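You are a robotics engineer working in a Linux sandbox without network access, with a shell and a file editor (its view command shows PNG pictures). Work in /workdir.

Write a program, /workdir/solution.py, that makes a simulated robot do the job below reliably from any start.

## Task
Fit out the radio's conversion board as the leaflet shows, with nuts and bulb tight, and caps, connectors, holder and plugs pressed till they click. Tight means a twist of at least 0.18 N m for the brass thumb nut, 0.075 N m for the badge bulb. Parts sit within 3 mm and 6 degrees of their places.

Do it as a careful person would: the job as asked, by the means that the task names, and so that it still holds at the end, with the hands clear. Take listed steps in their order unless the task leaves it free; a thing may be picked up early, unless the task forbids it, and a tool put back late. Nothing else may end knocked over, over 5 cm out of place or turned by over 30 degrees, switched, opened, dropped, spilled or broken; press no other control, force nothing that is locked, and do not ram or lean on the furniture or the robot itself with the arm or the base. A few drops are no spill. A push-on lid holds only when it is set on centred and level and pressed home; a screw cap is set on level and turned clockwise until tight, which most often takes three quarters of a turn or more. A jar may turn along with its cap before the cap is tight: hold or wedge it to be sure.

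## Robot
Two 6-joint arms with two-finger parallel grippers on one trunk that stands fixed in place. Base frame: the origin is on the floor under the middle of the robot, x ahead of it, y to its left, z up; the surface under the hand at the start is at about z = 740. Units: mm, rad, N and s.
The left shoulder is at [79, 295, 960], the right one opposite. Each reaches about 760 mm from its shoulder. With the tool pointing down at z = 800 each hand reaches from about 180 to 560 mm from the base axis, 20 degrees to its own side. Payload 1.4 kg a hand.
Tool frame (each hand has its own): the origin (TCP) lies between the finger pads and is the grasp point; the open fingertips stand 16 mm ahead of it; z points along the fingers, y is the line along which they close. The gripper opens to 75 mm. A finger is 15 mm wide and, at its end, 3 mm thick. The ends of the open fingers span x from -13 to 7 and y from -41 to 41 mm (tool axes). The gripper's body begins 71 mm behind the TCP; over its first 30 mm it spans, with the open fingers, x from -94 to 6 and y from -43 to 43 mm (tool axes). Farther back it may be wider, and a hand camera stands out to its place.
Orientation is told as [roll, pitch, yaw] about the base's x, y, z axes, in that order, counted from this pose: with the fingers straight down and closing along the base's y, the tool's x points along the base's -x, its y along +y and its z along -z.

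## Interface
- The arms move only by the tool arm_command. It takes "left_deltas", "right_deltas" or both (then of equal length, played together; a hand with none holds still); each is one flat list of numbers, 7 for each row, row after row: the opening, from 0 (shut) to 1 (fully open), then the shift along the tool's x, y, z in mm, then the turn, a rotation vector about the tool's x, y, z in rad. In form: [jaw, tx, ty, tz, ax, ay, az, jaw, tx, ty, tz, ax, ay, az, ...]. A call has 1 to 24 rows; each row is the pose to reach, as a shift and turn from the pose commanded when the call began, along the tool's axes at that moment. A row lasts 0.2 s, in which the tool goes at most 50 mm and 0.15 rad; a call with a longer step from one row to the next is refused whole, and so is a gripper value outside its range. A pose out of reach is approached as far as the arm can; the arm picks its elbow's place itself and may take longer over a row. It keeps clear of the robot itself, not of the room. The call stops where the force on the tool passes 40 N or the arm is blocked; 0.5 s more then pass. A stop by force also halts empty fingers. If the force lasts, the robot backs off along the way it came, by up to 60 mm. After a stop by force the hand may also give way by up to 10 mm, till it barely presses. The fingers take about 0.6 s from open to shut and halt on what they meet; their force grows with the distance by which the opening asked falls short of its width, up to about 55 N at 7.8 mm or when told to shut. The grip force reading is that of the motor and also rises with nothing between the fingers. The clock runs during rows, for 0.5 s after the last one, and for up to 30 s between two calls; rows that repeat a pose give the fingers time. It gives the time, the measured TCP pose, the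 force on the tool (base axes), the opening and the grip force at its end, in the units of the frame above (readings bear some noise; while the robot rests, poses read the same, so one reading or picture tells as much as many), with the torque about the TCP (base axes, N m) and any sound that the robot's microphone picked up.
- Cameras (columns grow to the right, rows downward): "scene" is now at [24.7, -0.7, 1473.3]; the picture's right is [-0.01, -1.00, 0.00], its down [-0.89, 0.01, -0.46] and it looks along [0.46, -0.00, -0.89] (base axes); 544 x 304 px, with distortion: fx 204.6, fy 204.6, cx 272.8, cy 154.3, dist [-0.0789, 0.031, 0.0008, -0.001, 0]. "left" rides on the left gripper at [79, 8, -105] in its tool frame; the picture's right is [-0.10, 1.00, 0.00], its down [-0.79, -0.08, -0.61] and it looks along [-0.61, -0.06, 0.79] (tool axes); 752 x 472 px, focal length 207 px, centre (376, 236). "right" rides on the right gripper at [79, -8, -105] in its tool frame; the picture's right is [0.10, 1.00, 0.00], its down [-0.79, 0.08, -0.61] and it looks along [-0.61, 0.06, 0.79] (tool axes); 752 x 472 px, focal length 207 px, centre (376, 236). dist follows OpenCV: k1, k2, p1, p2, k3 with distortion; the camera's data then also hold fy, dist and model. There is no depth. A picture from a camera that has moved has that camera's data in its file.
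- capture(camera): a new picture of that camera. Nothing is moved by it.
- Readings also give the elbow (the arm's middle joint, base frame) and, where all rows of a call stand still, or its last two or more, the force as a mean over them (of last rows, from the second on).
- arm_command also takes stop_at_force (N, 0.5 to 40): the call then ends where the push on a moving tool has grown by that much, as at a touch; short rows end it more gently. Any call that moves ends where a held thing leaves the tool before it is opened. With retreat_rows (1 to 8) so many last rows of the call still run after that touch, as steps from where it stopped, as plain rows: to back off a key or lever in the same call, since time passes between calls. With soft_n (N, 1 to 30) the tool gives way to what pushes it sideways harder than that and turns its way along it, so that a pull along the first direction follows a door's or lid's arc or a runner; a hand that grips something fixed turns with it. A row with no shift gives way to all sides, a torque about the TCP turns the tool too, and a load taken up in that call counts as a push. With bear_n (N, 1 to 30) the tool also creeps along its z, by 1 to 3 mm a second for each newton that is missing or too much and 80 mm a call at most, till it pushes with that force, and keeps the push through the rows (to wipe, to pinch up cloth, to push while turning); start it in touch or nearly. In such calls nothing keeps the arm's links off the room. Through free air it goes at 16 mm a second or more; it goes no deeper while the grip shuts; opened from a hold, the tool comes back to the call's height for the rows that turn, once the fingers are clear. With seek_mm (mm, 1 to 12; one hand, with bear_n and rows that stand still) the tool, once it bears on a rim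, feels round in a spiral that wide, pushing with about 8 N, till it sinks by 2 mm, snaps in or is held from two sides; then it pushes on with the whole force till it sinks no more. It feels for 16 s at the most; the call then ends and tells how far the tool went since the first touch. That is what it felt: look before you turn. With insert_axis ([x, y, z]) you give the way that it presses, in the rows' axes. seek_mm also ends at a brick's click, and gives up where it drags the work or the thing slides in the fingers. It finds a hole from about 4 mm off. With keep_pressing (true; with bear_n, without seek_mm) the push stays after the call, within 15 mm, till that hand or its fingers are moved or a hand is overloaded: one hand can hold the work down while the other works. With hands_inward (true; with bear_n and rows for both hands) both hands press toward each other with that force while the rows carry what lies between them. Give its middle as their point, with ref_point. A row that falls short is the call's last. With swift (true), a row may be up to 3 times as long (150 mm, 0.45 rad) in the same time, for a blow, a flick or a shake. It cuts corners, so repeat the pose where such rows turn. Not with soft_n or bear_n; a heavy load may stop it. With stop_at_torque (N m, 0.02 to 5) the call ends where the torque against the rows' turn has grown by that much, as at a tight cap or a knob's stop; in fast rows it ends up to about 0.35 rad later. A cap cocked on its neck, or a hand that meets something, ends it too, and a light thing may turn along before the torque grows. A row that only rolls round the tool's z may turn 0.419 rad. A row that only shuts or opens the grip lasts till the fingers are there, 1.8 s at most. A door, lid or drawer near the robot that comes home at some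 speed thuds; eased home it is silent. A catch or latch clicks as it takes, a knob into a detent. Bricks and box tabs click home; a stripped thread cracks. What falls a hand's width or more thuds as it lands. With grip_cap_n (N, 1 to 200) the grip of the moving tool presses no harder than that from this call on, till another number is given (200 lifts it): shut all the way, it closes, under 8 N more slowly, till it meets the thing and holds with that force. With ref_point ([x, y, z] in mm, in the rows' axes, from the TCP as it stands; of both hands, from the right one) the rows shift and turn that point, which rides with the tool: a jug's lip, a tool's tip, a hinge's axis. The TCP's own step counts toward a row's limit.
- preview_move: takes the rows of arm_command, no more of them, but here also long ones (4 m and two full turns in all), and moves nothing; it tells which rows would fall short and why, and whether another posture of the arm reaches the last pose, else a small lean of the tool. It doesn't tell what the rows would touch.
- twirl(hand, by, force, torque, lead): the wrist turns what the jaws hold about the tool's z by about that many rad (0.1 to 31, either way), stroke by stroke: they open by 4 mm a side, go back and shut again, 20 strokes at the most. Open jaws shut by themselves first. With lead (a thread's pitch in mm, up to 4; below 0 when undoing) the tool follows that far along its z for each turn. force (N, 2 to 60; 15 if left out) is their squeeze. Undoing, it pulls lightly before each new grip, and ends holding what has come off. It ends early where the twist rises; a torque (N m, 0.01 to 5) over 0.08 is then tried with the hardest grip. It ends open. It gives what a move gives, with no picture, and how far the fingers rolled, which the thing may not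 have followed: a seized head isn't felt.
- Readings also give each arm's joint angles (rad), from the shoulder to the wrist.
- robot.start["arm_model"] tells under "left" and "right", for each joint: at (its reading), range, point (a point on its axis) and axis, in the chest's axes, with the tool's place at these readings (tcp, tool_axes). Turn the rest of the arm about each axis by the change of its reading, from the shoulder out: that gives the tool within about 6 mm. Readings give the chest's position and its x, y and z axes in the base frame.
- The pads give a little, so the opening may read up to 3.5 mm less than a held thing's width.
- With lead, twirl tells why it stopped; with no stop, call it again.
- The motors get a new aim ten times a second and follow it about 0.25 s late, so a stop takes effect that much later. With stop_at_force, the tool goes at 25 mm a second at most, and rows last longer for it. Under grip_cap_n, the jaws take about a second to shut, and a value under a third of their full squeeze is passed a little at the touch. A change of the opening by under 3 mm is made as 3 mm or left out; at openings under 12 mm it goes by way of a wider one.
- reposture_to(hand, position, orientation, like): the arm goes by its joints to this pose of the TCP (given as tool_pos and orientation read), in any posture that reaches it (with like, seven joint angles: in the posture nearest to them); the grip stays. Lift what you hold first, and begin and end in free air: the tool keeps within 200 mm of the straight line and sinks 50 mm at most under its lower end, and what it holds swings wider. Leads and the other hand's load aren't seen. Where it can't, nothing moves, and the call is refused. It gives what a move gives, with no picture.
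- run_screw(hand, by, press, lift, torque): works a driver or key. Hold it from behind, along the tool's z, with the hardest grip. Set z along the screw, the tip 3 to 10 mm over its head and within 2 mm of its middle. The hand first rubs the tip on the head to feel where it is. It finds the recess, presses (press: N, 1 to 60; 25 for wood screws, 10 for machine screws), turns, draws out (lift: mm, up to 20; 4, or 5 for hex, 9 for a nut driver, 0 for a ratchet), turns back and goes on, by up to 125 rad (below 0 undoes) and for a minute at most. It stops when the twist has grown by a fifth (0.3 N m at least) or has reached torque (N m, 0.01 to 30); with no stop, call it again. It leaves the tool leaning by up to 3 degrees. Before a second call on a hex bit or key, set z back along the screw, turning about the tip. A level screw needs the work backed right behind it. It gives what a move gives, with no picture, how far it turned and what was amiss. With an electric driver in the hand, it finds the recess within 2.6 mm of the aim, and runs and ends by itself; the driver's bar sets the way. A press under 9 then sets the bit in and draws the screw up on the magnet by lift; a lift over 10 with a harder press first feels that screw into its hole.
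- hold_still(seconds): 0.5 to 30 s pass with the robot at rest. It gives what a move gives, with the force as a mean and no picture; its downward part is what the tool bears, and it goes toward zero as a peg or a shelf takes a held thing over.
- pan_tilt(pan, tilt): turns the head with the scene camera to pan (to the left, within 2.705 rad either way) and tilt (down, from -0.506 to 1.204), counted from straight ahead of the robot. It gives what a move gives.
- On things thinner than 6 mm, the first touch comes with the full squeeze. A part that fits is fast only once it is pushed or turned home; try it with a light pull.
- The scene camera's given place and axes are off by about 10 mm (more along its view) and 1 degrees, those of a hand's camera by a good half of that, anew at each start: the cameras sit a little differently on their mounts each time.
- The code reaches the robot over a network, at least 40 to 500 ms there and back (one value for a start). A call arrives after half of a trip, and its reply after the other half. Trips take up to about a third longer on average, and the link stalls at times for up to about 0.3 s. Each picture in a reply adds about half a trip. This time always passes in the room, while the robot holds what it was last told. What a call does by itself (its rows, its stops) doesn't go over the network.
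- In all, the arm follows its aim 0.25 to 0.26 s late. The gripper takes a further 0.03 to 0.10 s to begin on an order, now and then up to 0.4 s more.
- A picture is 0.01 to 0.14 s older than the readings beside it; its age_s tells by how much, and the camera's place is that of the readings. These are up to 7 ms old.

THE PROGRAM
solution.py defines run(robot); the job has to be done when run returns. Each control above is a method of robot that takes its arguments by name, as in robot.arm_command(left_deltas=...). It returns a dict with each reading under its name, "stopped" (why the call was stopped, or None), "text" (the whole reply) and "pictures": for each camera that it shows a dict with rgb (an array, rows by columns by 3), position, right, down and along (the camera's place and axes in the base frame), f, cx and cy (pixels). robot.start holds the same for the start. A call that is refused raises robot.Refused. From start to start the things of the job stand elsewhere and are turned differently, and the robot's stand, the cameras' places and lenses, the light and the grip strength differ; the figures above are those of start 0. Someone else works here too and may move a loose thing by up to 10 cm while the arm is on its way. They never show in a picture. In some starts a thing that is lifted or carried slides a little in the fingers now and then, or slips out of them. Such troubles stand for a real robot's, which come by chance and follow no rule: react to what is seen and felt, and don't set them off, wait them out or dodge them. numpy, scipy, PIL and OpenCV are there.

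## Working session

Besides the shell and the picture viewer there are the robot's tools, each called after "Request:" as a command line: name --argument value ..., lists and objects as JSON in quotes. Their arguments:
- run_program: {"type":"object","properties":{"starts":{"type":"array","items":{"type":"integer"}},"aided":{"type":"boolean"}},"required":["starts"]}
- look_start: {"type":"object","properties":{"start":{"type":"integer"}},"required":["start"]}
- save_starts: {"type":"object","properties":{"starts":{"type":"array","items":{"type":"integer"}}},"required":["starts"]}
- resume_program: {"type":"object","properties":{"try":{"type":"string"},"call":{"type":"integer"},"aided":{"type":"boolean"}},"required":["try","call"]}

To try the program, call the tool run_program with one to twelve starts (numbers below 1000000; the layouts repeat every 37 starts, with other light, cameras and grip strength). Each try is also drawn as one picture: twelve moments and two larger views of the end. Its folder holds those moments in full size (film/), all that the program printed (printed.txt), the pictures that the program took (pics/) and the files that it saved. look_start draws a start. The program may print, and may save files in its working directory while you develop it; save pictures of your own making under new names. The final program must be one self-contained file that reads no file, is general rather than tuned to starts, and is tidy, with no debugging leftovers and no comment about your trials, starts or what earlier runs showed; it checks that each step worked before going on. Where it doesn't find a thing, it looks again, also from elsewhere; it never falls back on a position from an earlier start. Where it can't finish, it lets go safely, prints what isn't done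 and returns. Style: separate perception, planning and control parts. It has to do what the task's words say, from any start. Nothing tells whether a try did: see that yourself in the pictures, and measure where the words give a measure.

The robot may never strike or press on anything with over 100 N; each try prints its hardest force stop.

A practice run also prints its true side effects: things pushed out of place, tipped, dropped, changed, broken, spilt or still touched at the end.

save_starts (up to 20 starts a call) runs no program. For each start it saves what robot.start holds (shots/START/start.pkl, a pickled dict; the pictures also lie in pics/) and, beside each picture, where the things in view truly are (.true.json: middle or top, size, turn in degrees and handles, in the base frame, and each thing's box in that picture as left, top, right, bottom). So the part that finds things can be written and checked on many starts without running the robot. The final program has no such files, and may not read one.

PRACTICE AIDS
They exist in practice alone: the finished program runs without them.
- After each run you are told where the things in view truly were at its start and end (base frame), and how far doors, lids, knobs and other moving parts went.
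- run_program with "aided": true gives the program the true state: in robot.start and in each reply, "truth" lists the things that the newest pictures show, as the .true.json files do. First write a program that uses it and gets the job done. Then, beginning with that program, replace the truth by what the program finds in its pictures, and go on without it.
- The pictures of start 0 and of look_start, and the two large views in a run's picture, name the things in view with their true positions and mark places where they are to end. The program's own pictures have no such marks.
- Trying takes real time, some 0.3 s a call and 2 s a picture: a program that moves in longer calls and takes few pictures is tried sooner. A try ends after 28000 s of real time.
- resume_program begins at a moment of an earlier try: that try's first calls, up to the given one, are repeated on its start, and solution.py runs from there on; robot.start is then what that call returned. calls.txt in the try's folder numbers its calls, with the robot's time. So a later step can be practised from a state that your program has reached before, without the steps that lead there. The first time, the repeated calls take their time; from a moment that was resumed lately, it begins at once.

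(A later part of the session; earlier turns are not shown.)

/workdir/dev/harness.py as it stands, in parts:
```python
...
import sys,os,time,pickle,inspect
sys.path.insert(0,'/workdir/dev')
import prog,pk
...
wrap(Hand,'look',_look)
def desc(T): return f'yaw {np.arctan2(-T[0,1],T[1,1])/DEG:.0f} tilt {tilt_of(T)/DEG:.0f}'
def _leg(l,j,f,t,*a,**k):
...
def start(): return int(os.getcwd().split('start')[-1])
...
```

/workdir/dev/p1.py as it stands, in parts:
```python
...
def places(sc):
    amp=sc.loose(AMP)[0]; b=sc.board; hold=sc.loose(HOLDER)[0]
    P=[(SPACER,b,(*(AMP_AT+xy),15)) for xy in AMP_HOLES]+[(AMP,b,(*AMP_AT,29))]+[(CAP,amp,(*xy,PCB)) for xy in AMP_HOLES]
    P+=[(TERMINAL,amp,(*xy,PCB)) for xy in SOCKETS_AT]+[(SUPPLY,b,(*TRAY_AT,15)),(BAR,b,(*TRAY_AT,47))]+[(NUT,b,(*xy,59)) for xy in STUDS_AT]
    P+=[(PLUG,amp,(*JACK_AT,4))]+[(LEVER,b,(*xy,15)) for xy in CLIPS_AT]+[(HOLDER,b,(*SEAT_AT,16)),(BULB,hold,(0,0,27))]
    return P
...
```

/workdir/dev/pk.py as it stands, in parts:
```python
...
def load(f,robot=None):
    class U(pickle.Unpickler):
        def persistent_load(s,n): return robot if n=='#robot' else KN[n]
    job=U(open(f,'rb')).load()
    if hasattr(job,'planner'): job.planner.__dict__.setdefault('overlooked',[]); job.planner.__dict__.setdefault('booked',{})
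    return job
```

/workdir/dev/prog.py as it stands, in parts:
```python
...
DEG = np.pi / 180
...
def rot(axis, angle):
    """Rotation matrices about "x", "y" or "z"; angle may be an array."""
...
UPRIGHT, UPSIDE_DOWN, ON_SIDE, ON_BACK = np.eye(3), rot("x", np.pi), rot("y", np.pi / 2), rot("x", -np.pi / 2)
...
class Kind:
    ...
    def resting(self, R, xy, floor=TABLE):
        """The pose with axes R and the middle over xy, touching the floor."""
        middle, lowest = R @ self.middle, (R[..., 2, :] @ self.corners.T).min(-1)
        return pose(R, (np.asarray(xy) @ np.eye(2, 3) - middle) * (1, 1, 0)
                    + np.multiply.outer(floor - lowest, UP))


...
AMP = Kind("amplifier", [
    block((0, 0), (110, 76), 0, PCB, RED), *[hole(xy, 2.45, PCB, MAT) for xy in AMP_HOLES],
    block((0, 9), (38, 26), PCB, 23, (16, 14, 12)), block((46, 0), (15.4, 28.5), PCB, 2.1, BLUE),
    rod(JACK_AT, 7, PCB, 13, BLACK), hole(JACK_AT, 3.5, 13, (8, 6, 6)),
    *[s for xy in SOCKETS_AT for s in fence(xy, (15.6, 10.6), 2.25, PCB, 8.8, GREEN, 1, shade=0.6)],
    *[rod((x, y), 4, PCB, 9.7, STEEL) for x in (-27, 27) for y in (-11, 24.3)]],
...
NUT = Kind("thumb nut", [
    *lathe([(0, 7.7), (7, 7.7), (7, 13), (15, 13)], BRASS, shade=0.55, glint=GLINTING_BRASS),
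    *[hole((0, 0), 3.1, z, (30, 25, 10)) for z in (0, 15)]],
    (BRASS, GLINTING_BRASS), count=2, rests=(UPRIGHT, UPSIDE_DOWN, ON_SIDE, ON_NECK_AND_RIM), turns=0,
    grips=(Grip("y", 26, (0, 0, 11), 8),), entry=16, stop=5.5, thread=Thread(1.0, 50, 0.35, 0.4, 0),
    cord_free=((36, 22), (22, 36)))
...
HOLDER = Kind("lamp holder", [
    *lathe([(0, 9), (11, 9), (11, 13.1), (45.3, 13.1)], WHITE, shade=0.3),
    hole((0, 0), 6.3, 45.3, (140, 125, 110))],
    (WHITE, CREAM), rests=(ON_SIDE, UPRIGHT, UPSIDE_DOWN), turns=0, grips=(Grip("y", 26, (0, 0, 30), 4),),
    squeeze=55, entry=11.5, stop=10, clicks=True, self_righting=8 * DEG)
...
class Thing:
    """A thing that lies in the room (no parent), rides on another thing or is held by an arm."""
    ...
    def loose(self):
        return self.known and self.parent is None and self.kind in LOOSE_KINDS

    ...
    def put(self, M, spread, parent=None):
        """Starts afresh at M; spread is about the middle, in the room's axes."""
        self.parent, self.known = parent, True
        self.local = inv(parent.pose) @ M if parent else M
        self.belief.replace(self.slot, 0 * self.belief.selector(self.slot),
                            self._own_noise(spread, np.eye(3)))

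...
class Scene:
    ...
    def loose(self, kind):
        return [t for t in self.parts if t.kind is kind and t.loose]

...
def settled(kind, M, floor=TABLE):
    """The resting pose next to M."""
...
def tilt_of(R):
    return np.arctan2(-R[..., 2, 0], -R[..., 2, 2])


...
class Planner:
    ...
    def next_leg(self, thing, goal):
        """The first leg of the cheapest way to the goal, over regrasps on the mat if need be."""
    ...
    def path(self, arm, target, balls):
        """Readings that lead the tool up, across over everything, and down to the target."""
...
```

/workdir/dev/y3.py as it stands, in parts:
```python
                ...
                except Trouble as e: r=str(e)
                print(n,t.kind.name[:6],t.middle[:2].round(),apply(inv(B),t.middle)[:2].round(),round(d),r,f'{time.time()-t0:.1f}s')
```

View /workdir/v/a.png

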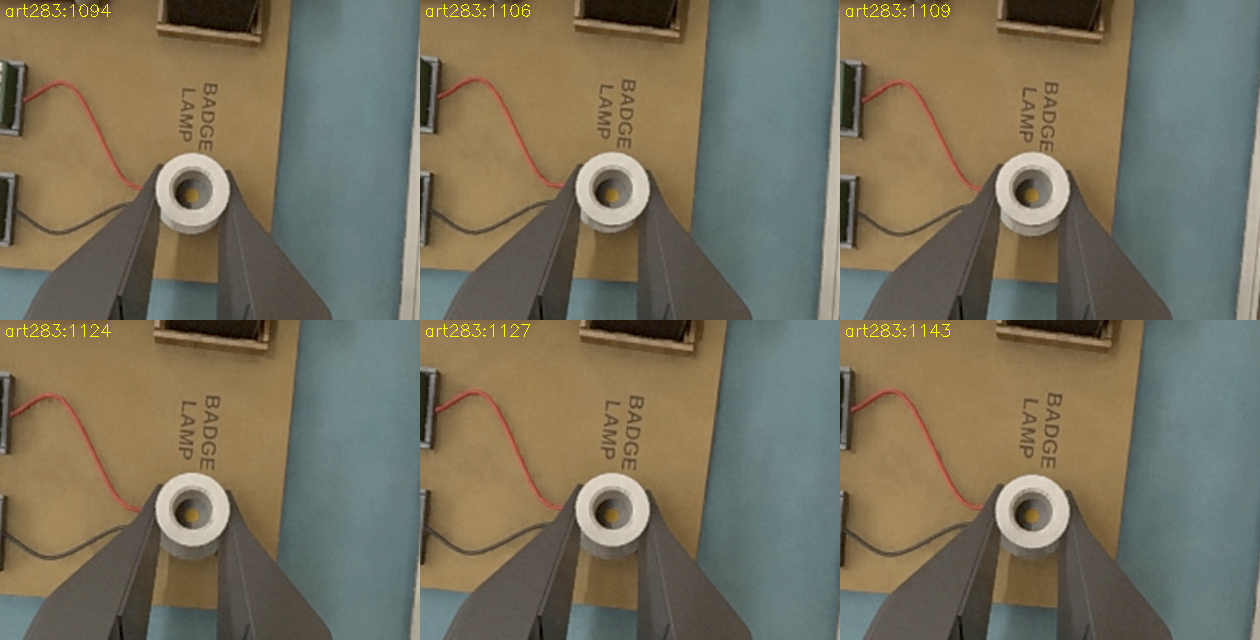

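```bash
cd /workdir; cat src/g_control.py; sed -n 95,260p src/b_models.py
```

```text
# ======================================================================================
# Control: one hand
# ======================================================================================

class Hand:
    """Drives one arm so that its true tool, not its command, goes where it is sent."""
    STIFFNESS = np.array([370, 370, 370, 16, 16, 16]) * 1e3     # of the joints, N mm / rad
    ROW_SHIFT, ROW_TURN, ROWS = 42.0, 0.125, 22

    def __init__(self, robot, scene, arm):
        self.robot, self.scene, self.arm = robot, scene, arm
        self.aim, self.jaw, self.parked = self.told, 1.0, False
        self.held, self.leg = None, None
        self.force, self.moment, self.clicks = np.zeros(3), np.zeros(3), 0

    @property
    def told(self):
        return chain(self.arm.side, self.arm.q)[0]

    @property
    def balls(self):
        own = gripper_balls(max(self.arm.gap, self.jaw * FULL_GAP))
        if self.held is None:
            return own
        points = apply(self.held.local, self.held.kind.hull)
        return np.vstack([own, np.c_[points, np.zeros(len(points))]])

    @property
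    def parking(self):
        return pose(tool_axes(0.7 * self.arm.side, 0.12), (285, 480 * self.arm.side, 1000))

    @property
    def bears(self):
        """Whether the tool rests on something."""
        return self.force[2] > 7

    def grips(self, width):
        return self.jaw == 0 and max(width - 4.5, 4) < self.arm.gap < width + 1.5

    def _listen(self, reply):
        for sounds in re.findall("heard:(.*)", reply["text"]):
            self.clicks += len(re.findall("snap|click", sounds)) - sounds.count("pop")
        return reply

    def look(self):
        name = self.arm.name
        return self.scene.view_from(self.arm, self._listen(self.robot.capture(camera=name))["pictures"][name])

    def _send(self, aims, **options):
        """One call, a row for each aim. Tells whether a torque that was waited for ended it."""
        arm, rows = self.arm, []
        for aim in aims:
            rows += [self.jaw, *untwist(inv(self.aim) @ aim)]
        try:
            reply = self._listen(self.robot.arm_command(**{arm.name + "_deltas": list(map(float, rows))}, **options))
        except self.robot.Refused as refusal:
            raise Trouble(f"move refused: {refusal}")
        self.force = np.array(reply.get(arm.name + "_mean force", reply[arm.name + "_force"]))
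        self.moment = np.array(reply[arm.name + "_moment"])
        arm.moved_to(arm.told_pose(reply), self.force)
        arm.gap, self.parked = reply[arm.name + "_finger_gap"], False
        behind = "short by" in reply["text"] and norm((self.told - aims[-1])[:3, 3]) > 35 and not self.bears
        self.aim = self.told if reply["stopped"] or behind else aims[-1]
        if behind:
            raise Trouble("the arm falls short")
        if reply["stopped"] and "torque grew" not in reply["stopped"]:
            raise Trouble(f"move stopped: {reply['stopped']}")
        return bool(reply["stopped"])

    def follow(self, readings, pace=1.0, trust=0.6, **options):
        """Runs through joint readings, easing in and out. The share `trust` of what the
        tool then falls short is made up for in all later moves."""
        readings = np.array([solve_joints(self.arm.side, self.aim)[0], *readings])
        tools = np.array([chain(self.arm.side, q)[0] for q in readings])
        steps = np.array([untwist(D) for D in inv(tools[:-1]) @ tools[1:]])
        rows = np.maximum(norm(steps[:, :3], axis=1) / self.ROW_SHIFT, norm(steps[:, 3:], axis=1) / self.ROW_TURN)
        along = np.r_[0, np.cumsum(np.maximum(rows, abs(np.diff(readings, axis=0)).max(1) / 0.2) + 1e-6)] / pace
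        speeds = np.ones(int(along[-1] + 2.3) if along[-1] > 0.3 else 1)
        speeds[[0, -1]] = 0.5, 0.2
        at = np.cumsum(speeds) / speeds.sum() * along[-1]
        route = np.array([np.interp(at, along, joint) for joint in readings.T]).T
        for part in np.array_split(route, (len(route) - 1) // self.ROWS + 1):
            if self._send([chain(self.arm.side, q)[0] for q in part], **options):
                return True
        self.aim = self.aim @ twist(trust * (not self.bears) * untwist(inv(self.aim) @ self.told))
        return False

    def _pushing(self, q, push, point=(0, 0, 0)):
        """The aim with which the soft joints, held at q, push down at a point of the tool frame."""
        tool, points, axes = chain(self.arm.side, q)
        return q + push * (np.cross(apply(tool, point) - points, -UP) * axes).sum(1) / self.STIFFNESS

    def trace(self, tools, pace, trust=0.0, push=0.0, **options):
        return self.follow([self._pushing(self.arm.joints_for(M), push) for M in tools], pace, trust, **options)

    def glide(self, target, pace=0.5, trust=0.6):
        """Takes the tool straight to the target."""
        self.trace(line(self.arm.pose, target), pace, trust)

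    def rise(self, height, pace=0.4):
        """Lifts the tool, as straight as the arm's reach allows."""
        self.glide(self.arm.within_reach(shifted(self.arm.pose, height * UP)), pace)

    def withdraw(self, way):
        """Draws the open fingers back from a part, and up."""
        M = self.arm.pose
        self.glide(self.arm.within_reach(shifted(M, 16 * UP - way * M[:3, 2])), 0.4)

    def settle(self, target, point=(0, 0, 0), tolerance=1.1):
        """Comes down on the target, and hops till a point of the tool frame is within the
        tolerance. Always arriving from above keeps the joints' friction the same.
        Where it rests on something, it aims a little higher."""
        for _ in range(4):
            if self.bears:
                target = shifted(target, 1.5 * UP)
            elif norm((apply(target, point) - apply(self.arm.pose, point)) * (1, 1, 0.7)) < tolerance:
                break
            self.trace([shifted(target, 5 * UP), target], 0.12, 0.6)

    def press(self, point, way, limit):
        """Pushes down at a point of the tool frame, harder and harder, till a click is heard
        or the tool has gone that way; then it eases off. True after a click."""
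        q, clicks, floor = solve_joints(self.arm.side, self.aim)[0], self.clicks, self.arm.pose[2, 3] - way
        for push in np.arange(6, 2.2 * limit, 5):
            self._send([chain(self.arm.side, self._pushing(q, f, point))[0] for f in (push - 2.5, push, push, push)])
            if self.clicks > clicks or self.force[2] > limit or self.arm.pose[2, 3] < floor:
                break
        self.trace([self.arm.pose], 0.4)
        return self.clicks > clicks

    def open(self, gap):
        self.jaw = min(gap / FULL_GAP, 1.0)
        self._send([self.aim], grip_cap_n=200)

    def close(self, force):
        self.jaw = 0.0
        self._send([self.aim] * 2, grip_cap_n=force)


                yield self.centre + r * spokes[:, :, 0] + z * UP, spokes[:, :, 1]
        e = eye - self.centre
        cosine = (self.r0 + self.flare * (e[2] - self.z0)) / norm(e[:2])
        if abs(cosine) < 1:
            for u in rot("z", np.arctan2(e[1], e[0]) + np.arccos(cosine) * np.r_[1, -1])[:, :, 0]:
                yield from _dots_on_line(self.centre + u * self.r0 + self.z0 * UP,
                                         self.centre + u * self.r1 + self.z1 * UP, step)

    def distance(self, points):
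        p = points - self.centre
        out = norm(p[..., :2], axis=-1) - max(self.r0, self.r1)
        over = np.maximum(self.z0 - p[..., 2], p[..., 2] - self.z1)
        return np.where((out > 0) & (over > 0), np.hypot(out, over), np.maximum(out, over))


def _dots_on_line(a, b, step):
    length = norm(b - a)
    if length > 0.8 * step:
        n = min(int(length / step) + 1, 40)
        yield a + np.outer((np.arange(n) + 0.7) / (n + 0.4), b - a), np.tile(unit(b - a), (n, 1))


def slab(xy, size, z0, z1):
    return [(xy[0] + i * size[0] / 2, xy[1] + j * size[1] / 2, z)
            for i in (-1, 1) for j in (-1, 1) for z in (z0, z1)]


def block(xy, size, z0, z1, colour, **looks):
    return Prism(slab(xy, size, z0, z1), colour, **looks)


def rod(xy, radius, z0, z1, colour, **looks):
    return Cone(xy, (z0, radius), (z1, radius), colour, **looks)


def hole(xy, radius, z, colour):
    return rod(xy, radius, z - 0.05, z + 0.05, colour)


def lathe(profile, colour, **looks):
    return [Cone((0, 0), a, b, colour, **looks) for a, b in zip(profile, profile[1:]) if b[0] > a[0]]


def fence(xy, inner, wall, z0, z1, colour, bevel, **looks):
    """Four walls round a pocket, with a bevel that leads into it."""
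    section = [(0, z0), (0, z1 - bevel), (bevel, z1), (wall, z1), (wall, z0)]
    return [Prism([(xy[0] + i * (inner[0] / 2 + out), xy[1] + j * (inner[1] / 2 + out), z)
                   for out, z in section for i, j in ends], colour, **looks)
            for ends in (((1, 1), (1, -1)), ((-1, 1), (-1, -1)), ((1, 1), (-1, 1)), ((1, -1), (-1, -1)))]


# One finger by levels along the tool's z: (z, rear edge, thickness); the front edge is at x = 6.
FINGER = np.array([(15.4, -4.7, 3.2), (0, -17.4, 5.7), (-8, -22.6, 7), (-40, -43.5, 19.7), (-62, -90, 23)])
FINGER_FRONT, FULL_GAP = 6.0, 75.0
PAD_POINTS = np.array([(x, 0, z) for x in (-4, 0, 2.5, 4.5) for z in (4, 8, 11, 13.5)])    # between the pads


def finger(side, gap):
    return [Prism([(x, side * (gap / 2 + y), z) for z, rear, thick in FINGER[levels]
                   for x in (FINGER_FRONT, rear) for y in (0, thick)], GREY, sharp=sharp, shade=0)
            for levels, sharp in ((slice(0, 3), True), (slice(2, 4), True), (slice(3, 5), False))]


FINGER_SOLIDS = {side: finger(side, 0) for side in (1, -1)}
PALM_SOLIDS = [block((-44, 0), (100, 90), -100, -62, GREY)]
CAMERA_AT = np.array([79.0, 0.0, -105.0])
TRUNK_FRONT, TRUNK_TOP, SHOULDER_RADIUS = 168.0, 868.0, 76.0     # with the margin that the arms keep


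def _finger_balls():
    for z in (13.8, 11, 7.5, 4, 0, -5, -11, -18, -26, -35, -45, -55):
        rear, thick = (np.interp(-z, -FINGER[:, 0], FINGER[:, k]) for k in (1, 2))
        r = thick / 2
        for x in np.linspace(FINGER_FRONT - r, rear + r, int((FINGER_FRONT - rear) / thick) + 2):
            yield x, r, z, r


FINGER_BALLS = np.array(list(_finger_balls()))
PALM_BALLS = np.array(
    [(x, y, z, 10) for x in np.linspace(-85, -3, 6) for y in np.linspace(-36, 36, 5) for z in (-71, -92)]
    + [(-88, y, -68, 15) for y in np.linspace(-32, 32, 5)]
    + [(-44, 0, z, r) for z, r in ((-125, 36), (-165, 36), (-205, 40), (-240, 48))]
    + [(x, 0, -126, 13) for x in (10, 30, 50)] + [(86, y, -115, 21.5) for y in (-8, 8)])


def gripper_balls(gap):
    """Spheres (x, y, z, radius) that fill the gripper, in the tool frame."""
    balls = FINGER_BALLS + (0, gap / 2, 0, 0)
    return np.vstack([balls, balls * (1, -1, 1, 1), PALM_BALLS])


def gripper_bodies(tool, gap):
    return [(PALM_SOLIDS, tool)] + [(solids, tool @ pose(p=(0, side * gap / 2, 0)))
                                    for side, solids in FINGER_SOLIDS.items()]


@dataclass(frozen=True)
class Grip:
    """Where a part is held: the fingers close along its "x" or "y" over `point`,
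    which then lies `depth` ahead of the TCP."""
    axis: str
    width: float
    point: tuple
    depth: float


@dataclass(frozen=True)
class Thread:
    """How a part is screwed home."""
    pitch: float
    squeeze: float
    tight: float    # the twist that counts as tight, with a margin
    limit: float    # the rise of the twist at which a stroke is stopped
    push: float     # on the last turn, so that what the part is screwed into doesn't turn along


UPRIGHT, UPSIDE_DOWN, ON_SIDE, ON_BACK = np.eye(3), rot("x", np.pi), rot("y", np.pi / 2), rot("x", -np.pi / 2)
ON_NECK_AND_RIM = rot("y", 49 * DEG)
ON_PIN = rot("y", np.array([67, 50]) * DEG)     # a plug whose stiff cord holds its tail up


@dataclass(eq=False)
class Kind:
    """A kind of thing. Its frame stands at the middle of its foot, as it is fitted."""
    name: str
    solids: list
    palette: tuple = ()         # the colours by which it is spotted
    count: int = 1
    rests: tuple = (UPRIGHT,)   # the ways in which it can lie, the usual one first
    turns: int = 1              # how often it looks the same in a turn about z; 0 if round
    grips: tuple = ()
    squeeze: float = 40.0
    entry: float = 0.0          # how deep it goes into its place
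    approach: float = 12.0      # from how far over that it has to come straight down
    retreat: float = 16.0       # how far the open fingers draw back from it before they rise
    stop: float = 0.0           # how far over its seat it rests till it is pressed or screwed
    capture: float = 2.0        # from how far aside it still slides in
    clicks: bool = False
    thread: Thread = None
    self_righting: float = 0.0  # the lean from which it safely settles upright
    lean: float = 0.0           # how far it may lean about its x when it is taken or let go
    tilt_cost: float = 0.3      # how much a tool tilted by 45 degrees hampers fitting it
    cord_free: tuple = ()       # sizes of the areas round its middle in which the cord would be caught

    def __post_init__(self):
        self.corners = np.vstack([s.corners for s in self.solids])
        self.low, self.high = self.corners.min(0), self.corners.max(0)
        self.middle = (self.low + self.high) / 2
        self.radius = norm(self.corners - self.middle, axis=1).max()

    @property
    def hull(self):
        """Points that fill its bounding box."""
        ticks = [np.linspace(a, b, int((b - a) / 16) + 2) for a, b in zip(self.low, self.high)]
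        return np.stack(np.meshgrid(*ticks), -1).reshape(-1, 3)

    def resting(self, R, xy, floor=TABLE):
        """The pose with axes R and the middle over xy, touching the floor."""
        middle, lowest = R @ self.middle, (R[..., 2, :] @ self.corners.T).min(-1)
        return pose(R, (np.asarray(xy) @ np.eye(2, 3) - middle) * (1, 1, 0)
                    + np.multiply.outer(floor - lowest, UP))


BOARD_TOP, POST_TOP, STUD_TOP, PCB = 15.0, 41.0, 75.0, 1.6
AMP_AT, TRAY_AT, SEAT_AT = np.array([-62.65, -44.9]), np.array([-58.5, 52.5]), (86, 50.5)
CLIPS_AT, STUDS_AT = [(44, -52), (100, -52)], [TRAY_AT + (0, y) for y in (34, -34)]
```

```bash
cd /workdir; cat src/e_scene.py
```

```text
class Scene:
    """Everything that is known about the bench, kept up to date from the hand cameras."""
    CELL = 5.0
    CELLS = np.stack(np.meshgrid(np.arange(130, 850, CELL), np.arange(-720, 720, CELL), indexing="ij"), -1)

    def __init__(self, start):
        self.belief = Belief()
        self.arms = {name: Arm(self.belief, name, start) for name in ("left", "right")}
        self.board, self.leaflet = Thing(self.belief, BOARD), Thing(self.belief, LEAFLET)
        self.parts, self.board_missed = [], False
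        self.mat = np.zeros(self.CELLS.shape[:2], bool)

    @property
    def things(self):
        return [t for t in (self.board, self.leaflet, *self.parts) if t.known]

    @property
    def wall(self):
        """The x of the wall behind the leaflet."""
        return self.leaflet.pose[0, 3] + LEAFLET.high[0] + 10

    def last_seen(self, kind):
        """The pose in which the only thing of its kind was last seen; at worst the board's."""
        return max([self.board] + [t for t in self.parts if t.kind is kind],
                   key=lambda t: (t.kind is kind, t.known)).pose

    @property
    def cord_root(self):
        """Where the cord leaves the power supply, and the direction in which it does."""
        supply = self.last_seen(SUPPLY)
        return apply(supply, CORD_ROOT), -supply[:3, 0]

    def loose(self, kind):
        return [t for t in self.parts if t.kind is kind and t.loose]

    def tally(self, kind):
        return sum(t.kind is kind for t in self.things)

    def missing(self):
        return [kind for kind in LOOSE_KINDS if self.tally(kind) < kind.count]

    def surplus(self):
        """Loose things of a kind of which too many are known, the least well seen first."""
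        for thing in sorted(self.parts, key=lambda t: -t.grain):
            if thing.loose and self.tally(thing.kind) > thing.kind.count:
                yield thing

    def spare(self, kind):
        """A thing of that kind that stands for nothing yet."""
        thing = next((t for t in self.parts if t.kind is kind and not t.known), None)
        if thing is None:
            thing = Thing(self.belief, kind)
            self.parts.append(thing)
        return thing

    def overview(self, picture):
        """Places board and leaflet roughly from the head camera; tells whether both were seen."""
        view = View(picture, camera_pose(picture))
        (board_score, board), (leaflet_score, leaflet) = find_board(view), find_leaflet(view)
        self.board_missed = not (board_score > 0.5 and leaflet_score > 0.35)
        if not self.board_missed:
            self.board.put(self._as_before(board), [15, 15, 0.05, 1e-4, 1e-4, 2.5 * DEG])
            self.leaflet.put(leaflet, [7, 12, 0.05, 1e-4, 1e-4, 2 * DEG], self.board)
            self.leaflet.hand_to(None)
        return not self.board_missed

    def _as_before(self, M):
        """Of the two ways round of the board's outline, the one in which the board was known."""
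        turned = self.board.known and M[:3, 0] @ self.board.pose[:3, 0] < 0
        return M @ pose(rot("z", np.pi * turned))

    def view_from(self, arm, picture):
        view = View(picture, arm.pose @ arm.mount)
        view.arm = arm
        return view

    def bodies_around(self, view, but=()):
        """The grippers and all things in the picture, bar some."""
        bodies = [b for arm in self.arms.values() if arm not in but
                  for b in gripper_bodies(arm.pose, arm.gap)]
        return bodies + [t.body for t in self.things if t not in but and self.in_view(view, t)]

    @staticmethod
    def in_view(view, thing):
        middle = thing.middle
        return view.shows(view.project(middle), -thing.kind.radius / view.pixel_size(middle))

    def footprint(self, kind, M, margin):
        """The cells of the mat under a thing at M and within a margin round it."""
        local = apply(inv(M), np.dstack([self.CELLS, np.full(self.mat.shape, apply(M, kind.middle)[2])]))
        return np.maximum(kind.low - local, local - kind.high).max(-1) < margin

    def on_board(self, points):
        return (abs(apply(inv(self.board.pose), points)) < BOARD.high)[..., :2].all(-1)

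    def off_lane(self, points):
        """How far points on the mat are from where the cord will lie."""
        return CORD_LANE.distance(apply(inv(self.board.pose), points[..., :2] @ np.eye(2, 3) + (TABLE + 30) * UP))

    def floor_under(self, point):
        return TABLE + BOARD_TOP * self.on_board(point)

    # ---- following what is known

    def measure(self, view, thing, slack=np.zeros(6), axes=np.eye(3), reach=16):
        """Fits a thing that may have moved by `slack` to the picture. Gives the fit and a
        function that adopts it, or None where too little of the thing shows."""
        if not self.in_view(view, thing):
            return None, None
        middle, noise, both = thing.middle, picture_noise(view, thing), np.kron(np.eye(2), axes)
        A = adjoint(pose(p=-middle)) @ (thing.jacobian() - view.arm.jacobian(camera=True))
        spread = self.belief.spread(A) + noise + both @ np.diag(np.square(slack)) @ both.T
        family = [thing] + [t for t in self.things if t.rides_on(thing)]
        others = self.bodies_around(view, family + [view.arm] * (thing.kind is OPEN_FINGERS))
        doubt = search_reach(view, middle, thing.kind.radius, spread)
        move = rough_move(view, thing.pose, spread) if thing is self.board and doubt > 1.5 * reach else np.zeros(6)
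        reach = min(doubt, reach)
        fit = fit_model(view, [t.body for t in family], others, middle, spread, reach, move, 0.8)
        if fit and fit.share < 0.72 and reach < 10 and thing.kind in (BOARD, AMP) and not thing.held:
            wide = fit_model(view, [t.body for t in family], others, middle, 9 * spread, 10, move, 0.8)
            fit = wide if wide and wide.share > fit.share + 0.03 else fit

        def adopt():
            thing.loosen(slack, axes)
            self.belief.update(A, fit.H, fit.g, noise)
            view.camera = view.arm.pose @ view.arm.mount
            return True

        return (fit, adopt) if fit and fit.count >= min(0.5 * thing.kind.radius + 6, 100) else (None, None)

    def track(self, view, thing, slack=0.0, share=0.5, surprise=50, level=True, **search):
        """True if the thing is about where it was believed, False if not, None if unseen."""
        slacks = np.repeat([slack, min(slack / thing.kind.radius, 15 * DEG)], 3)
        fit, adopt = self.measure(view, thing, slacks * ((1, 1, 0, 0, 0, 1) if level else 1), **search)
        return fit and bool(fit.share > share and fit.surprise < surprise) and adopt()

    def track_propped(self, view, thing):
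        """Follows a part that may rest on something, tilted."""
        return self.track(view, thing, 2 + thing.kind.radius / 20, 0.62, 10, level=False)

    def track_board(self, view):
        """Follows the board, and searches the whole picture where it is not found."""
        found = self.track(view, self.board, 0.15, 0.45, 20)
        if found is not None:
            found = bool(found or self.track(view, self.board, 2.5, 0.48) or self.track(view, self.board, 40, 0.6)
                         or self.track(view, self.board, 0.15, 0.3, 6))
            self.board_missed = not found
        return found

    def track_around(self, view, but):
        """Gets the camera's bearings from the board and the other things near by."""
        self.track_board(view)
        for thing in self.parts:
            if thing.loose and thing is not but and view.pixel_size(thing.middle) < 0.06 * thing.kind.radius + 0.4:
                self.track(view, thing, 0.3, 0.6, 16)

    def track_held(self, view, thing):
        """Follows a part in the fingers, which may be as it was, have slid down or have turned too."""
        closing = view.arm.pose[:3, 1]
        level = unit(np.cross(closing, UP))
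        axes, best, adopt, points = np.c_[level, closing, np.cross(level, closing)], 0.45, None, 0
        noise = 1 / thing.kind.radius   # of a share, as small parts have few edge points
        for aside, down, turn, handicap in ((0, 0, 0, 0), (0.6, 5, 0.7, 0.04 + noise), (1.5, 6, 6, 0.08 + 2.4 * noise)):
            fit, then = self.measure(view, thing, [aside, 0, down, 0, turn * DEG, 0], axes)
            if fit and fit.count > 0.7 * points:
                merit = fit.share - handicap - 0.1 * np.log(max(fit.surprise / 6, 1))
                points = max(points, fit.count)
                if merit > best:
                    best, adopt = merit, then
            if best > 0.68:
                break
        return adopt and adopt()

    def track_fingers(self, view):
        """The wide open fingers tell how the camera sits on its gripper."""
        fingers = self.spare(OPEN_FINGERS)
        fingers.put(view.arm.pose, np.full(6, 1e-4), view.arm)
        found = self.track(view, fingers, share=0.55)
        fingers.known = False
        return found

    # ---- finding what is not

    def survey(self, view, grain=1.9):
        """Follows, forgets and finds the loose things that show in pixels finer than `grain`."""
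        self.track_board(view)
        self.track(view, self.leaflet, share=0.4)
        doubted = []
        for thing in sorted(self.parts, key=lambda t: -t.kind.radius):
            if thing.loose and view.pixel_size(thing.middle) < grain:
                tracked, pixel = self.track(view, thing, 0.5), view.pixel_size(thing.middle)
                colours = self._colours_at(view, thing)
                if colours is not None and (not tracked or pixel < 0.8 * thing.grain):
                    doubted.append((thing, tracked or colours > 0.4 and pixel > 0.9 * thing.grain))
        for thing, _ in doubted:
            thing.known = False
        strange = unlike_mat(view.log)
        found = self._search(view, strange, grain)
        for thing, plausible in doubted:
            twin = next((f for f in found if overlap(f[:2], (thing.kind, thing.pose))), None)
            if twin is None:
                thing.known = bool(plausible)
            elif twin[0] is thing.kind and (view.pixel_size(thing.middle) < 1.1 * thing.grain or not plausible):
                self._settle(view, thing, twin[1])
                found = [f for f in found if f is not twin]
            elif plausible and view.pixel_size(thing.middle) > thing.grain:
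                thing.known = True
                found = [f for f in found if f is not twin]
        for kind, M in found:
            self._settle(view, self.spare(kind), M)
        self._chart_mat(view, strange)

    def _settle(self, view, thing, M):
        thing.put(M, at_rest(thing.kind, M, 20, 20 * DEG))
        thing.grain, thing.inspected = view.pixel_size(thing.middle), False
        thing.known = bool(self.track(view, thing, reach=5) or self.track_propped(view, thing))

    def shows_at(self, view, thing):
        """Whether both edges and colours tell that the thing is where it is supposed to be."""
        return (self._colours_at(view, thing) or 0) > 0.6 and self.track(view, thing, share=0.55)

    def cord_by(self, view, thing):
        """Whether the cord lies on a part, or where the fingers would catch it with the part."""
        areas = [block((0, 0), size, 0, thing.kind.high[2], CORD) for size in thing.kind.cord_free]
        zone = silhouette(view, [(areas, thing.pose)], 0)
        zone &= ~silhouette(view, [t.body for t in self.things if t.kind in (AMP, LEAFLET)], 4)
        return (mismatch(view.log[zone], CORD) < 0.4).sum() * view.pixel_size(thing.middle) ** 2 > 25

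    @staticmethod
    def label_shows(view, supply):
        """Whether there is print on the face of the supply that should bear its label."""
        strokes = cv2.morphologyEx(view.log[..., 1], cv2.MORPH_TOPHAT, np.ones((9, 9), "u1"))
        face = silhouette(view, [([LABEL], supply.pose)], 0)
        return (strokes[face] > 0.35).sum() > 0.05 * face.sum()

    def _colours_at(self, view, thing):
        """The share of the thing's place that shows its colours; None unless in plain sight."""
        own = silhouette(view, [thing.body], 0)
        sight = norm(thing.middle - view.eye)
        nearer = [b for b in self.bodies_around(view, [thing, self.board, self.leaflet])
                  if norm(b[1][:3, 3] - view.eye) < sight + 20]
        seen = own & ~silhouette(view, nearer, 2) & ~blind_spot(view)
        if seen.sum() < max(0.75 * own.sum(), 25) or not view.shows(view.project(thing.middle), 15):
            return None
        return np.mean(np.min([mismatch(view.log[seen], c) for c in thing.kind.palette], axis=0) < 0.8)

    def _search(self, view, strange, grain):
        """Kinds and poses that explain the patches of colour which no known thing covers."""
        found, wanted = [], self.missing()
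        at_large = [k for k in LOOSE_KINDS if self.tally(k) - len(self.loose(k)) < k.count]
        known = [(t.kind, t.pose) for t in self.parts if t.loose]
        bodies = self.bodies_around(view)
        slab = silhouette(view, [(BOARD.solids[:1], self.board.pose)], 2)
        fittings = [(BOARD.solids[1:], M) if solids is BOARD.solids else (solids, M) for solids, M in bodies]
        hidden = silhouette(view, fittings, 2) | blind_spot(view)
        strange = np.where(slab, np.minimum(strange, mismatch(view.log, MDF)), strange)
        for palette in dict.fromkeys(kind.palette for kind in at_large):
            unlike = np.min([mismatch(view.log, colour) for colour in palette], axis=0)
            for tolerance in (0.9, 0.25):
                for blob in blobs((unlike < tolerance) & (unlike < strange) & ~hidden):
                    spot = view.on_level(blob.mean(0), TABLE + 10)
                    floor = self.floor_under(view.on_level(blob.mean(0), TABLE + BOARD_TOP + 6))
                    kinds = [k for k in at_large if k.palette == palette and (floor == TABLE or k in wanted)]
                    plain = view.pixel_size(spot) < grain and self._on_bench(spot) and view.shows(blob, 2).all()
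                    match = plain and recognise(view, kinds, blob, hidden, floor, bodies)
                    twins = [k for k in kinds if k in wanted and k.count > 1]   # two may touch each other
                    if plain and not match and view.pixel_size(spot) < 1:
                        match = recognise(view, twins, half_of(blob), hidden, floor, bodies)
                    if match and not any(overlap(match, other) for other in found + known):
                        found.append(match)
                        bodies.append((match[0].solids, match[1]))
                        hidden = hidden | silhouette(view, bodies[-1:], 2)
        return found

    def _on_bench(self, spot):
        x, y = spot[:2] - self.board.pose[:2, 3]
        return x > -290 and -545 < y < 480 and spot[0] < self.wall - 20 and stretch_to(spot) < 745

    def _chart_mat(self, view, strange):
        points = np.dstack([self.CELLS, np.full(self.mat.shape, TABLE)])
        uv = view.project(points)
        seen = view.shows(uv) & (norm(points - view.eye, axis=-1) < 2 * (view.eye[2] - TABLE))
        u, v = uv[seen].astype(int).T
        bare = cv2.dilate(strange, np.ones((3, 3), "u1"))[v, u] < 0.95
        hidden = silhouette(view, self.bodies_around(view), 4) | blind_spot(view)
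        self.mat[seen] = np.where(hidden[v, u], self.mat[seen], bare)


def recognise(view, kinds, blob, hidden, floor, others):
    """Tries the ways in which the kinds could make this blob; gives the best kind and pose."""
    tried, matches = [], []

    def attempt(kind, M, share):
        if any(k is kind and angle_between(kind, M, N) < 35 * DEG for k, N in tried):
            return
        tried.append((kind, M))
        middle, slack = apply(M, kind.middle), 2.5 + 0.06 * kind.radius
        spread = np.diag(np.square(np.maximum(at_rest(kind, M, slack, 12 * DEG), (0, 0, 1, DEG, DEG, 0))))
        fit = fit_model(view, [(kind.solids, M)], others, middle, spread,
                        min(search_reach(view, middle, kind.radius, spread), 12))
        if fit and fit.count >= 14 and fit.share > share:
            M = twist(fit.move, middle) @ M
            if not (kind is PLUG and lacks_cord(view, M, hidden)):
                matches.append((kind, M, fit.share))

    def best():
        points = np.vstack([apply(M, kind.corners) for kind, M, _ in matches])
        return min(matches, key=lambda m: np.log(shading_error(view, (m[0].solids, m[1]), others, points)) - 0.8 * m[2])

    guesses = [(score, kind, M) for kind in kinds for score, M in guess_poses(view, kind, blob, hidden, floor)
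               if not (on_pin(kind, M) and CAP in kinds)]   # end on, the two are too much alike
    guesses.sort(key=lambda guess: -guess[0])
    for score, kind, M in guesses:
        if score > max(0.45, guesses[0][0] - 0.17) and len(tried) < 8:
            attempt(kind, M, 0.48)
    if not matches:
        return None
    kind, M, _ = favourite = best()
    tried, matches = [(kind, M)], [favourite]
    outline = np.vstack([solid.corners for solid in kind.solids if solid.sharp])
    pivot = apply(M, (outline.min(0) + outline.max(0)) / 2)
    for turn in (np.pi, np.pi / 2, -np.pi / 2)[:3 if kind.radius < 16 else 1]:
        attempt(kind, twist(np.r_[0, 0, 0, turn * UP], pivot) @ M, 0.36)
    M = best()[1]
    rest = settled(kind, M, floor)
    seen, middle = apply(M, kind.middle), apply(rest, kind.middle)
    return kind, shifted(rest, view.on_level(view.project(seen), middle[2]) - middle)


def lacks_cord(view, M, hidden):
    """Whether it is plain to see that no cord leaves a plug at M."""
    tail = block((0, 0), (22, 22), 39, 56, CORD)
    zone, middle = silhouette(view, [([tail], M)], 0), apply(M, tail.middle)
    plain = view.pixel_size(middle) < 1.4 and view.shows(view.project(middle), 10) and hidden[zone].mean() < 0.3
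    return plain and (view.log[zone] @ (1, -1, 0) > 0.25).sum() < 8


def overlap(a, b):
    """Whether two things, each a kind and a pose, lie in the same place."""
    def inside(kind, M, other, N):
        point = apply(inv(N) @ M, kind.middle)
        return ((point > other.low - 3) & (point < other.high + 3)).all()
    return inside(*a, *b) or inside(*b, *a)


def angle_between(kind, M, N):
    """The least turn that makes a thing at M look as it would at N."""
    R = M[:3, :3].T @ N[:3, :3]
    if not kind.turns:
        return np.arccos(np.clip(R[2, 2], -1, 1))
    same = rot("z", np.arange(kind.turns) * 2 * np.pi / kind.turns)
    return Rotation.from_matrix(R @ same).magnitude().min()


def on_pin(kind, M):
    return kind is PLUG and M[2, 2] > 0.15


def at_rest(kind, M, shift, turn):
    """The spread of a thing's pose that rests at about M; a plug on its pin may lean more or less."""
    rise, lean = (2.0, 9 * DEG) if on_pin(kind, M) else (0.2, 0.6 * DEG)
    return np.array([shift, shift, rise, lean, lean, turn])


def settled(kind, M, floor=TABLE):
    """The resting pose next to M."""
    up = M[2, :3]
    rest = max((*kind.rests, UPRIGHT, UPSIDE_DOWN), key=lambda R: R[2, 2] * up[2] + norm(R[2, :2]) * norm(up[:2]))
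    if not kind.turns and abs(rest[2, 2]) < 0.7:
        R = rot("z", np.arctan2(M[1, 2], M[0, 2])) @ rest
    else:
        k = abs(up).argmax()
        R = Rotation.align_vectors(UP, M[:3, k] * np.sign(up[k]))[0].as_matrix() @ M[:3, :3]
    return kind.resting(R, apply(M, kind.middle)[:2], floor)
```

```bash
cd /workdir; sed -n 260,356p src/b_models.py
```

```text
CLIPS_AT, STUDS_AT = [(44, -52), (100, -52)], [TRAY_AT + (0, y) for y in (34, -34)]
AMP_HOLES = [(x, y) for y in (32, -32) for x in (-49, 49)]
SOCKETS_AT, JACK_AT = [(-18, -27), (18, -27)], (-42, 0)
CORD_ROOT, CORD_LENGTH = np.array([-65.0, 0.0, 17.0]), 230.0    # from the power supply to the plug

OPEN_FINGERS = Kind("open fingers", finger(1, FULL_GAP) + finger(-1, FULL_GAP))
BOARD = Kind("board", [
    block((0, 0), (260, 190), 3, BOARD_TOP, MDF),
    *[rod(AMP_AT + xy, 1.8, BOARD_TOP, POST_TOP, WHITE) for xy in AMP_HOLES],
    *[rod(xy, 2.7, BOARD_TOP, STUD_TOP, STEEL, sharp=False) for xy in STUDS_AT],
    *fence(TRAY_AT, (112.8, 44.7), 4.1, BOARD_TOP, 22, (165, 120, 72), 2, shade=0.5),
    *[s for xy in CLIPS_AT for s in fence(xy, (30.9, 20.8), 3, BOARD_TOP, 20.2, (135, 128, 122), 1.2, shade=0.6)],
    rod(SEAT_AT, 18, BOARD_TOP, 27, WHITE), hole(SEAT_AT, 9.1, 27, (100, 85, 65))])
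LEAFLET = Kind("leaflet", [
    Prism([(x, y, z) for x, z in outline for y in (-212, 212)], colour, sharp=sharp, shade=0.1)
    for outline, colour, sharp in ((((0, 0), (0, 4), (75, 124), (76, 122)), WHITE, True),
                                   (((75, 124), (76, 122), (170, 276), (171, 274)), WHITE, False),
                                   (((2, 0), (171, 272), (175, 0)), MDF, False))])
STAND = Kind("stand", [
    block((0, 0), (40, 100), 0, 17, WOOD),
    hole((0, 27), 9.75, 17, (120, 90, 55)), hole((0, -27), 7.5, 17, (120, 90, 55))], (WOOD,))
SPACER = Kind("spacer", [
    rod((0, 0), 6, 0, 14, WHITE), *[hole((0, 0), 2.3, z, (90, 85, 75)) for z in (0, 14)]],
    (WHITE, CREAM), count=4, rests=(UPRIGHT, ON_SIDE), turns=0, grips=(Grip("y", 12, (0, 0, 8), 9),),
    entry=26, self_righting=25 * DEG)
AMP = Kind("amplifier", [
    block((0, 0), (110, 76), 0, PCB, RED), *[hole(xy, 2.45, PCB, MAT) for xy in AMP_HOLES],
    block((0, 9), (38, 26), PCB, 23, (16, 14, 12)), block((46, 0), (15.4, 28.5), PCB, 2.1, BLUE),
    rod(JACK_AT, 7, PCB, 13, BLACK), hole(JACK_AT, 3.5, 13, (8, 6, 6)),
    *[s for xy in SOCKETS_AT for s in fence(xy, (15.6, 10.6), 2.25, PCB, 8.8, GREEN, 1, shade=0.6)],
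    *[rod((x, y), 4, PCB, 9.7, STEEL) for x in (-27, 27) for y in (-11, 24.3)]],
    (RED, BLACK, GREEN, BLUE), grips=(Grip("y", 26, (0, 9, 15), 6), Grip("x", 38, (0, 7, 17), 8)), squeeze=50, entry=12)
CAP = Kind("cap", [
    *lathe([(0, 5.9), (13.1, 5.9), (15, 4)], BLACK, shade=0.6), hole((0, 0), 2.7, 0, (22, 20, 18))],
    (BLACK,), count=4, rests=(ON_SIDE, UPRIGHT, UPSIDE_DOWN), turns=0, grips=(Grip("y", 12, (0, 0, 7.5), 9.5),),
    squeeze=55, entry=10.4, stop=1.5, clicks=True, self_righting=25 * DEG)
TERMINAL = Kind("terminal block", [
    block((0, 0), (15.2, 10.2), 0, 7, GREEN), block((0, 0), (17, 13), 7, 22, GREEN),
    *[block((x, y), (4, 0.1), 10, 15, (35, 50, 25)) for x in (-4, 4) for y in (-6.5, 6.5)],
    *[hole((x, 0), 2.5, 22, STEEL) for x in (-4, 4)]],
    (GREEN,), count=2, rests=(ON_BACK, UPRIGHT, ON_SIDE, UPSIDE_DOWN), turns=2,
    grips=(Grip("x", 17, (0, 0, 15), 9), Grip("y", 13, (0, 0, 15), 9)),
    squeeze=55, entry=7, stop=6, capture=1.5, clicks=True, self_righting=10 * DEG, tilt_cost=0.8)
SUPPLY = Kind("power supply", [
    Prism(slab((0, 0), (110, 42.3), 1.5, 30.5) + slab((0, 0), (107, 39.3), 0, 32), BLACK),
    block((-60, 0), (10, 7.5), 13, 20.5, BLACK),
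    *[block(xy, size, 32, 32.1, PRINT, sharp=False) for xy, size in (((32, -1), (24, 7.5)), ((-18, 10), (57, 4)))]],
    (BLACK,), rests=(UPRIGHT, ON_BACK), grips=tuple(Grip("y", 43, (x, 0, 21), 3) for x in (0, -17, 17, -28, 28)),
    squeeze=55, entry=5.6, approach=58, lean=20 * DEG, cord_free=((90, 66),))
LABEL = block((0, 0), (98, 30), 30.5, 32, PRINT)    # the printed area of the supply
BAR = Kind("clamp bar", [
    block((0, 0), (22, 90), 0, 12, WOOD),
    *[hole((0, y), 3.65, z, (60, 50, 35)) for y in (-34, 34) for z in (0, 12)]],
    (WOOD,), rests=(UPRIGHT, ON_SIDE), turns=2, grips=(Grip("x", 22, (0, 0, 6.5), 9.5),), entry=28,
    cord_free=((22, 88), (42, 28)))
NUT = Kind("thumb nut", [
    *lathe([(0, 7.7), (7, 7.7), (7, 13), (15, 13)], BRASS, shade=0.55, glint=GLINTING_BRASS),
    *[hole((0, 0), 3.1, z, (30, 25, 10)) for z in (0, 15)]],
    (BRASS, GLINTING_BRASS), count=2, rests=(UPRIGHT, UPSIDE_DOWN, ON_SIDE, ON_NECK_AND_RIM), turns=0,
    grips=(Grip("y", 26, (0, 0, 11), 8),), entry=16, stop=5.5, thread=Thread(1.0, 50, 0.35, 0.4, 0),
    cord_free=((36, 22), (22, 36)))
PLUG = Kind("plug", [
    rod((0, 0), 2.75, 0, 9, STEEL, sharp=False),
    *lathe([(9, 5.8), (30.5, 5.8), (30.5, 4.2), (40.5, 2.4)], BLACK)],
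    (BLACK,), rests=(ON_SIDE, *ON_PIN), turns=0, grips=(Grip("y", 11.6, (0, 0, 21), 9.5),),
    squeeze=55, entry=9, retreat=70, stop=8, clicks=True)
LEVER = Kind("lever connector", [
    block((0, 0), (30, 20), 0, 12.5, DARK_GREEN),
    *[block((5.67 * i, 0), (4.3, 16.3), 12.5, 14, WHITE) for i in range(-2, 3)]],
    (DARK_GREEN, PALE_GREEN, WHITE), count=2, rests=(UPRIGHT, ON_BACK, ON_SIDE, UPSIDE_DOWN), turns=2,
    grips=(Grip("y", 20, (0, 0, 11.5), 10), Grip("x", 30, (0, 0, 11.5), 10)),
    squeeze=55, entry=5, stop=4, capture=1.5, clicks=True)
HOLDER = Kind("lamp holder", [
    *lathe([(0, 9), (11, 9), (11, 13.1), (45.3, 13.1)], WHITE, shade=0.3),
    hole((0, 0), 6.3, 45.3, (140, 125, 110))],
    (WHITE, CREAM), rests=(ON_SIDE, UPRIGHT, UPSIDE_DOWN), turns=0, grips=(Grip("y", 26, (0, 0, 30), 4),),
    squeeze=55, entry=11.5, stop=10, clicks=True, self_righting=8 * DEG)
BULB = Kind("bulb", [
    rod((0, 0), 5.9, 0, 20.4, STEEL, sharp=False),
    *lathe([(20.4, 6.9), (26.6, 11.2), (46.3, 11.2), (52.6, 8.6), (56, 3.2)], CREAM, shade=0.1)],
    (WHITE, CREAM), rests=(ON_SIDE,), turns=0, grips=(Grip("y", 22.4, (0, 0, 37), 5.5),), squeeze=20,
    entry=18, stop=5, thread=Thread(2.0, 35, 0.1, 0.25, 22))

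# Room on and beside the board that will be taken up.
FITTINGS = Kind("fittings", [
    block(AMP_AT, (110, 76), BOARD_TOP, 52, RED), block(TRAY_AT, (110, 43), BOARD_TOP, 47, BLACK),
    block(TRAY_AT, (26, 94), 47, STUD_TOP, WOOD)])
CORD_ARCH = Kind("cord", [Prism(
    [(-95, -60, 95), (-95, -30, 95), (-140, -60, 85), (-110, 20, 90), (-125, 58, 40), (-170, -40, 60),
     (-170, 55, 60), (-180, -40, 0), (-180, 55, 0), (-125, -60, 0), (-125, 58, 0)], BLACK)])
CORD_LANE = block((-237, 30), (214, 204), 0, 60, CORD)  # where cord and plug come to lie once the supply is in

AFTER_SUPPLY = (BAR, NUT, LEVER, HOLDER, BULB)
LOOSE_KINDS = (AMP, SUPPLY, STAND, BAR, LEVER, BULB, HOLDER, NUT, TERMINAL, PLUG, SPACER, CAP)
```

```bash
cd /workdir/dev; cat pk.py | head -40; cat > t_rests.py <<'E'
import sys,time; sys.path.insert(0,'/workdir/dev')
import prog,pk
from prog import *
np.set_printoptions(precision=2,suppress=True,linewidth=200)
class R: IS_ROBOT=1
def desc(T): return f'{tilt_of(T)/DEG:.0f}'
def nm(M):
    u=M[2,:3]; return ('xyz'[abs(u).argmax()])+('+' if u[abs(u).argmax()]>0 else '-')+f'{np.arccos(np.clip(u[2],-1,1))/DEG:.0f}'
job=pk.load('/workdir/runs/058_start282/ck712.pkl',R())
sc,pl=job.scene,job.planner
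print('nut now',[nm(t.pose) for t in sc.loose(NUT)])
only=sys.argv[1:]
for i in (0,4,5,9,12,14,15,16,18,19):
    p=job.places[i]; k=p.kind
    if only and str(i) not in only: continue
    if p.host is None: p.on.part=sc.loose(HOLDER)[0]; p.on.part.put(p.on.pose,np.ones(6)*.01)
    gone=[p.part] if p.part else []
    if i<11: gone=[q.part for q in job.places[i:] if q.part]
    if i==12: gone=[q.part for q in job.places[12:] if q.part]
    for g in gone: g.known=False
    t=Thing(sc.belief,k); sc.parts.append(t)
    for rest in list(k.rests)+[r for r in (UPSIDE_DOWN,) if not any(r is q for q in k.rests) and k in (AMP,)]:
      for yaw in (0.3,2.0):
        t.put(k.resting(rot('z',yaw)@rest,(430,-300)),np.ones(6)*.01); out=[nm(t.pose)]; t0=time.time()
        for n in range(5):
            try: l=pl.next_leg(t,p.pose)
            except Trouble as e: out.append(str(e)); break
            if l.end is None: out.append('HAUL'); break
            out.append(f'[{desc(l.start@l.grasp)}>{desc(l.end@l.grasp)}]')
            if l.lean is not None: out.append('IN'); break
            t.put(settled(k,l.end),np.ones(6)*.01); out.append(nm(t.pose))
        print(k.name,*out,f'{time.time()-t0:.1f}s')
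    t.known=False
    for g in gone: g.known=True
E
python t_rests.py
```

```text
import pickle,prog
KN={v.name:v for v in vars(prog).values() if isinstance(v,prog.Kind)}
class P(pickle.Pickler):
    def persistent_id(s,o): return o.name if isinstance(o,prog.Kind) else '#robot' if getattr(type(o),'IS_ROBOT',0) else None
def save(o,f):
    with open(f,'wb') as h: P(h).dump(o)
def load(f,robot=None):
    class U(pickle.Unpickler):
        def persistent_load(s,n): return robot if n=='#robot' else KN[n]
    job=U(open(f,'rb')).load()
    if hasattr(job,'planner'): job.planner.__dict__.setdefault('overlooked',[]); job.planner.__dict__.setdefault('booked',{})
    return job
nut now ['z-180']
spacer z+0 [40>40] IN 1.1s
spacer z+0 [40>40] IN 0.2s
spacer x-90 [-15>50] z+0 [-10>-10] IN 1.6s
spacer x-90 [-30>45] z+0 [-10>-10] IN 1.5s
amplifier z+0 [5>5] z+0 [-25>-25] IN 0.9s
amplifier z+0 [40>40] IN 0.0s
amplifier z-180 HAUL 2.2s
amplifier z-180 HAUL 2.1s
cap x-90 [-15>50] z+0 [-10>-10] IN 2.0s
cap x-90 [-30>45] z+0 [-10>-10] IN 1.5s
cap z+0 [40>40] IN 0.3s
cap z+0 [40>40] IN 0.3s
cap z-180 [-35>40] x-90 [-25>50] z+0 [-10>-10] IN 4.1s
cap z-180 [-35>40] x-90 [-25>50] z+0 [-10>-10] IN 3.0s
terminal block y-90 [-35>49] z+0 [-5>-5] IN 2.1s
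terminal block y-90 [50>-40] z+0 [-10>-10] IN 2.0s
terminal block z+0 [30>30] IN 0.1s
terminal block z+0 [30>30] IN 0.1s
terminal block x-90 HAUL 3.0s
terminal block x-90 [-35>49] z+0 [-5>-5] IN 1.7s
terminal block z-180 [-35>49] y-90 [50>-40] z+0 [-5>-5] IN 3.5s
terminal block z-180 [50>-34] y-90 [50>-40] z+0 [-5>-5] IN 3.8s
clamp bar z+0 [-5>-5] z+0 [30>30] IN 1.0s
clamp bar z+0 [-0>-0] z+0 [30>30] IN 1.1s
clamp bar x-90 HAUL 0.5s
clamp bar x-90 HAUL 0.3s
thumb nut z+0 [40>40] IN 0.2s
thumb nut z+0 [40>40] IN 0.2s
thumb nut z-180 HAUL 0.7s
thumb nut z-180 HAUL 0.6s
thumb nut x-90 HAUL 1.6s
thumb nut x-90 [-40>50] IN 1.0s
thumb nut x-49 [-9>40] IN 0.1s
thumb nut x-49 [-9>40] IN 0.1s
plug x-90 [40>40] x-90 [40>-50] IN 1.1s
plug x-90 [40>-50] IN 0.6s
plug x-67 [-17>50] IN 0.5s
plug x-67 [-32>35] IN 0.2s
plug x-50 [-15>35] IN 0.2s
plug x-50 [-15>35] IN 0.2s
lever connector z+0 [15>15] IN 0.1s
lever connector z+0 [15>15] IN 0.1s
lever connector y-90 [50>-40] z+0 [15>15] IN 1.2s
lever connector y-90 [50>-40] z+0 [15>15] IN 1.1s
lever connector x-90 HAUL 3.0s
lever connector x-90 [50>-40] IN 0.0s
lever connector z-180 HAUL 1.1s
lever connector z-180 HAUL 1.2s
lamp holder x-90 [5>5] x-90 [50>-40] IN 1.5s
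lamp holder x-90 [50>-40] IN 0.2s
lamp holder z+0 [30>30] IN 0.2s
lamp holder z+0 [30>30] IN 0.3s
lamp holder z-180 [-35>50] x-90 [45>-45] IN 1.5s
lamp holder z-180 [-35>50] x-90 [45>-45] IN 1.5s
bulb x-90 [-0>-0] x-90 [45>-45] IN 1.1s
bulb x-90 [45>-45] IN 0.1s
```

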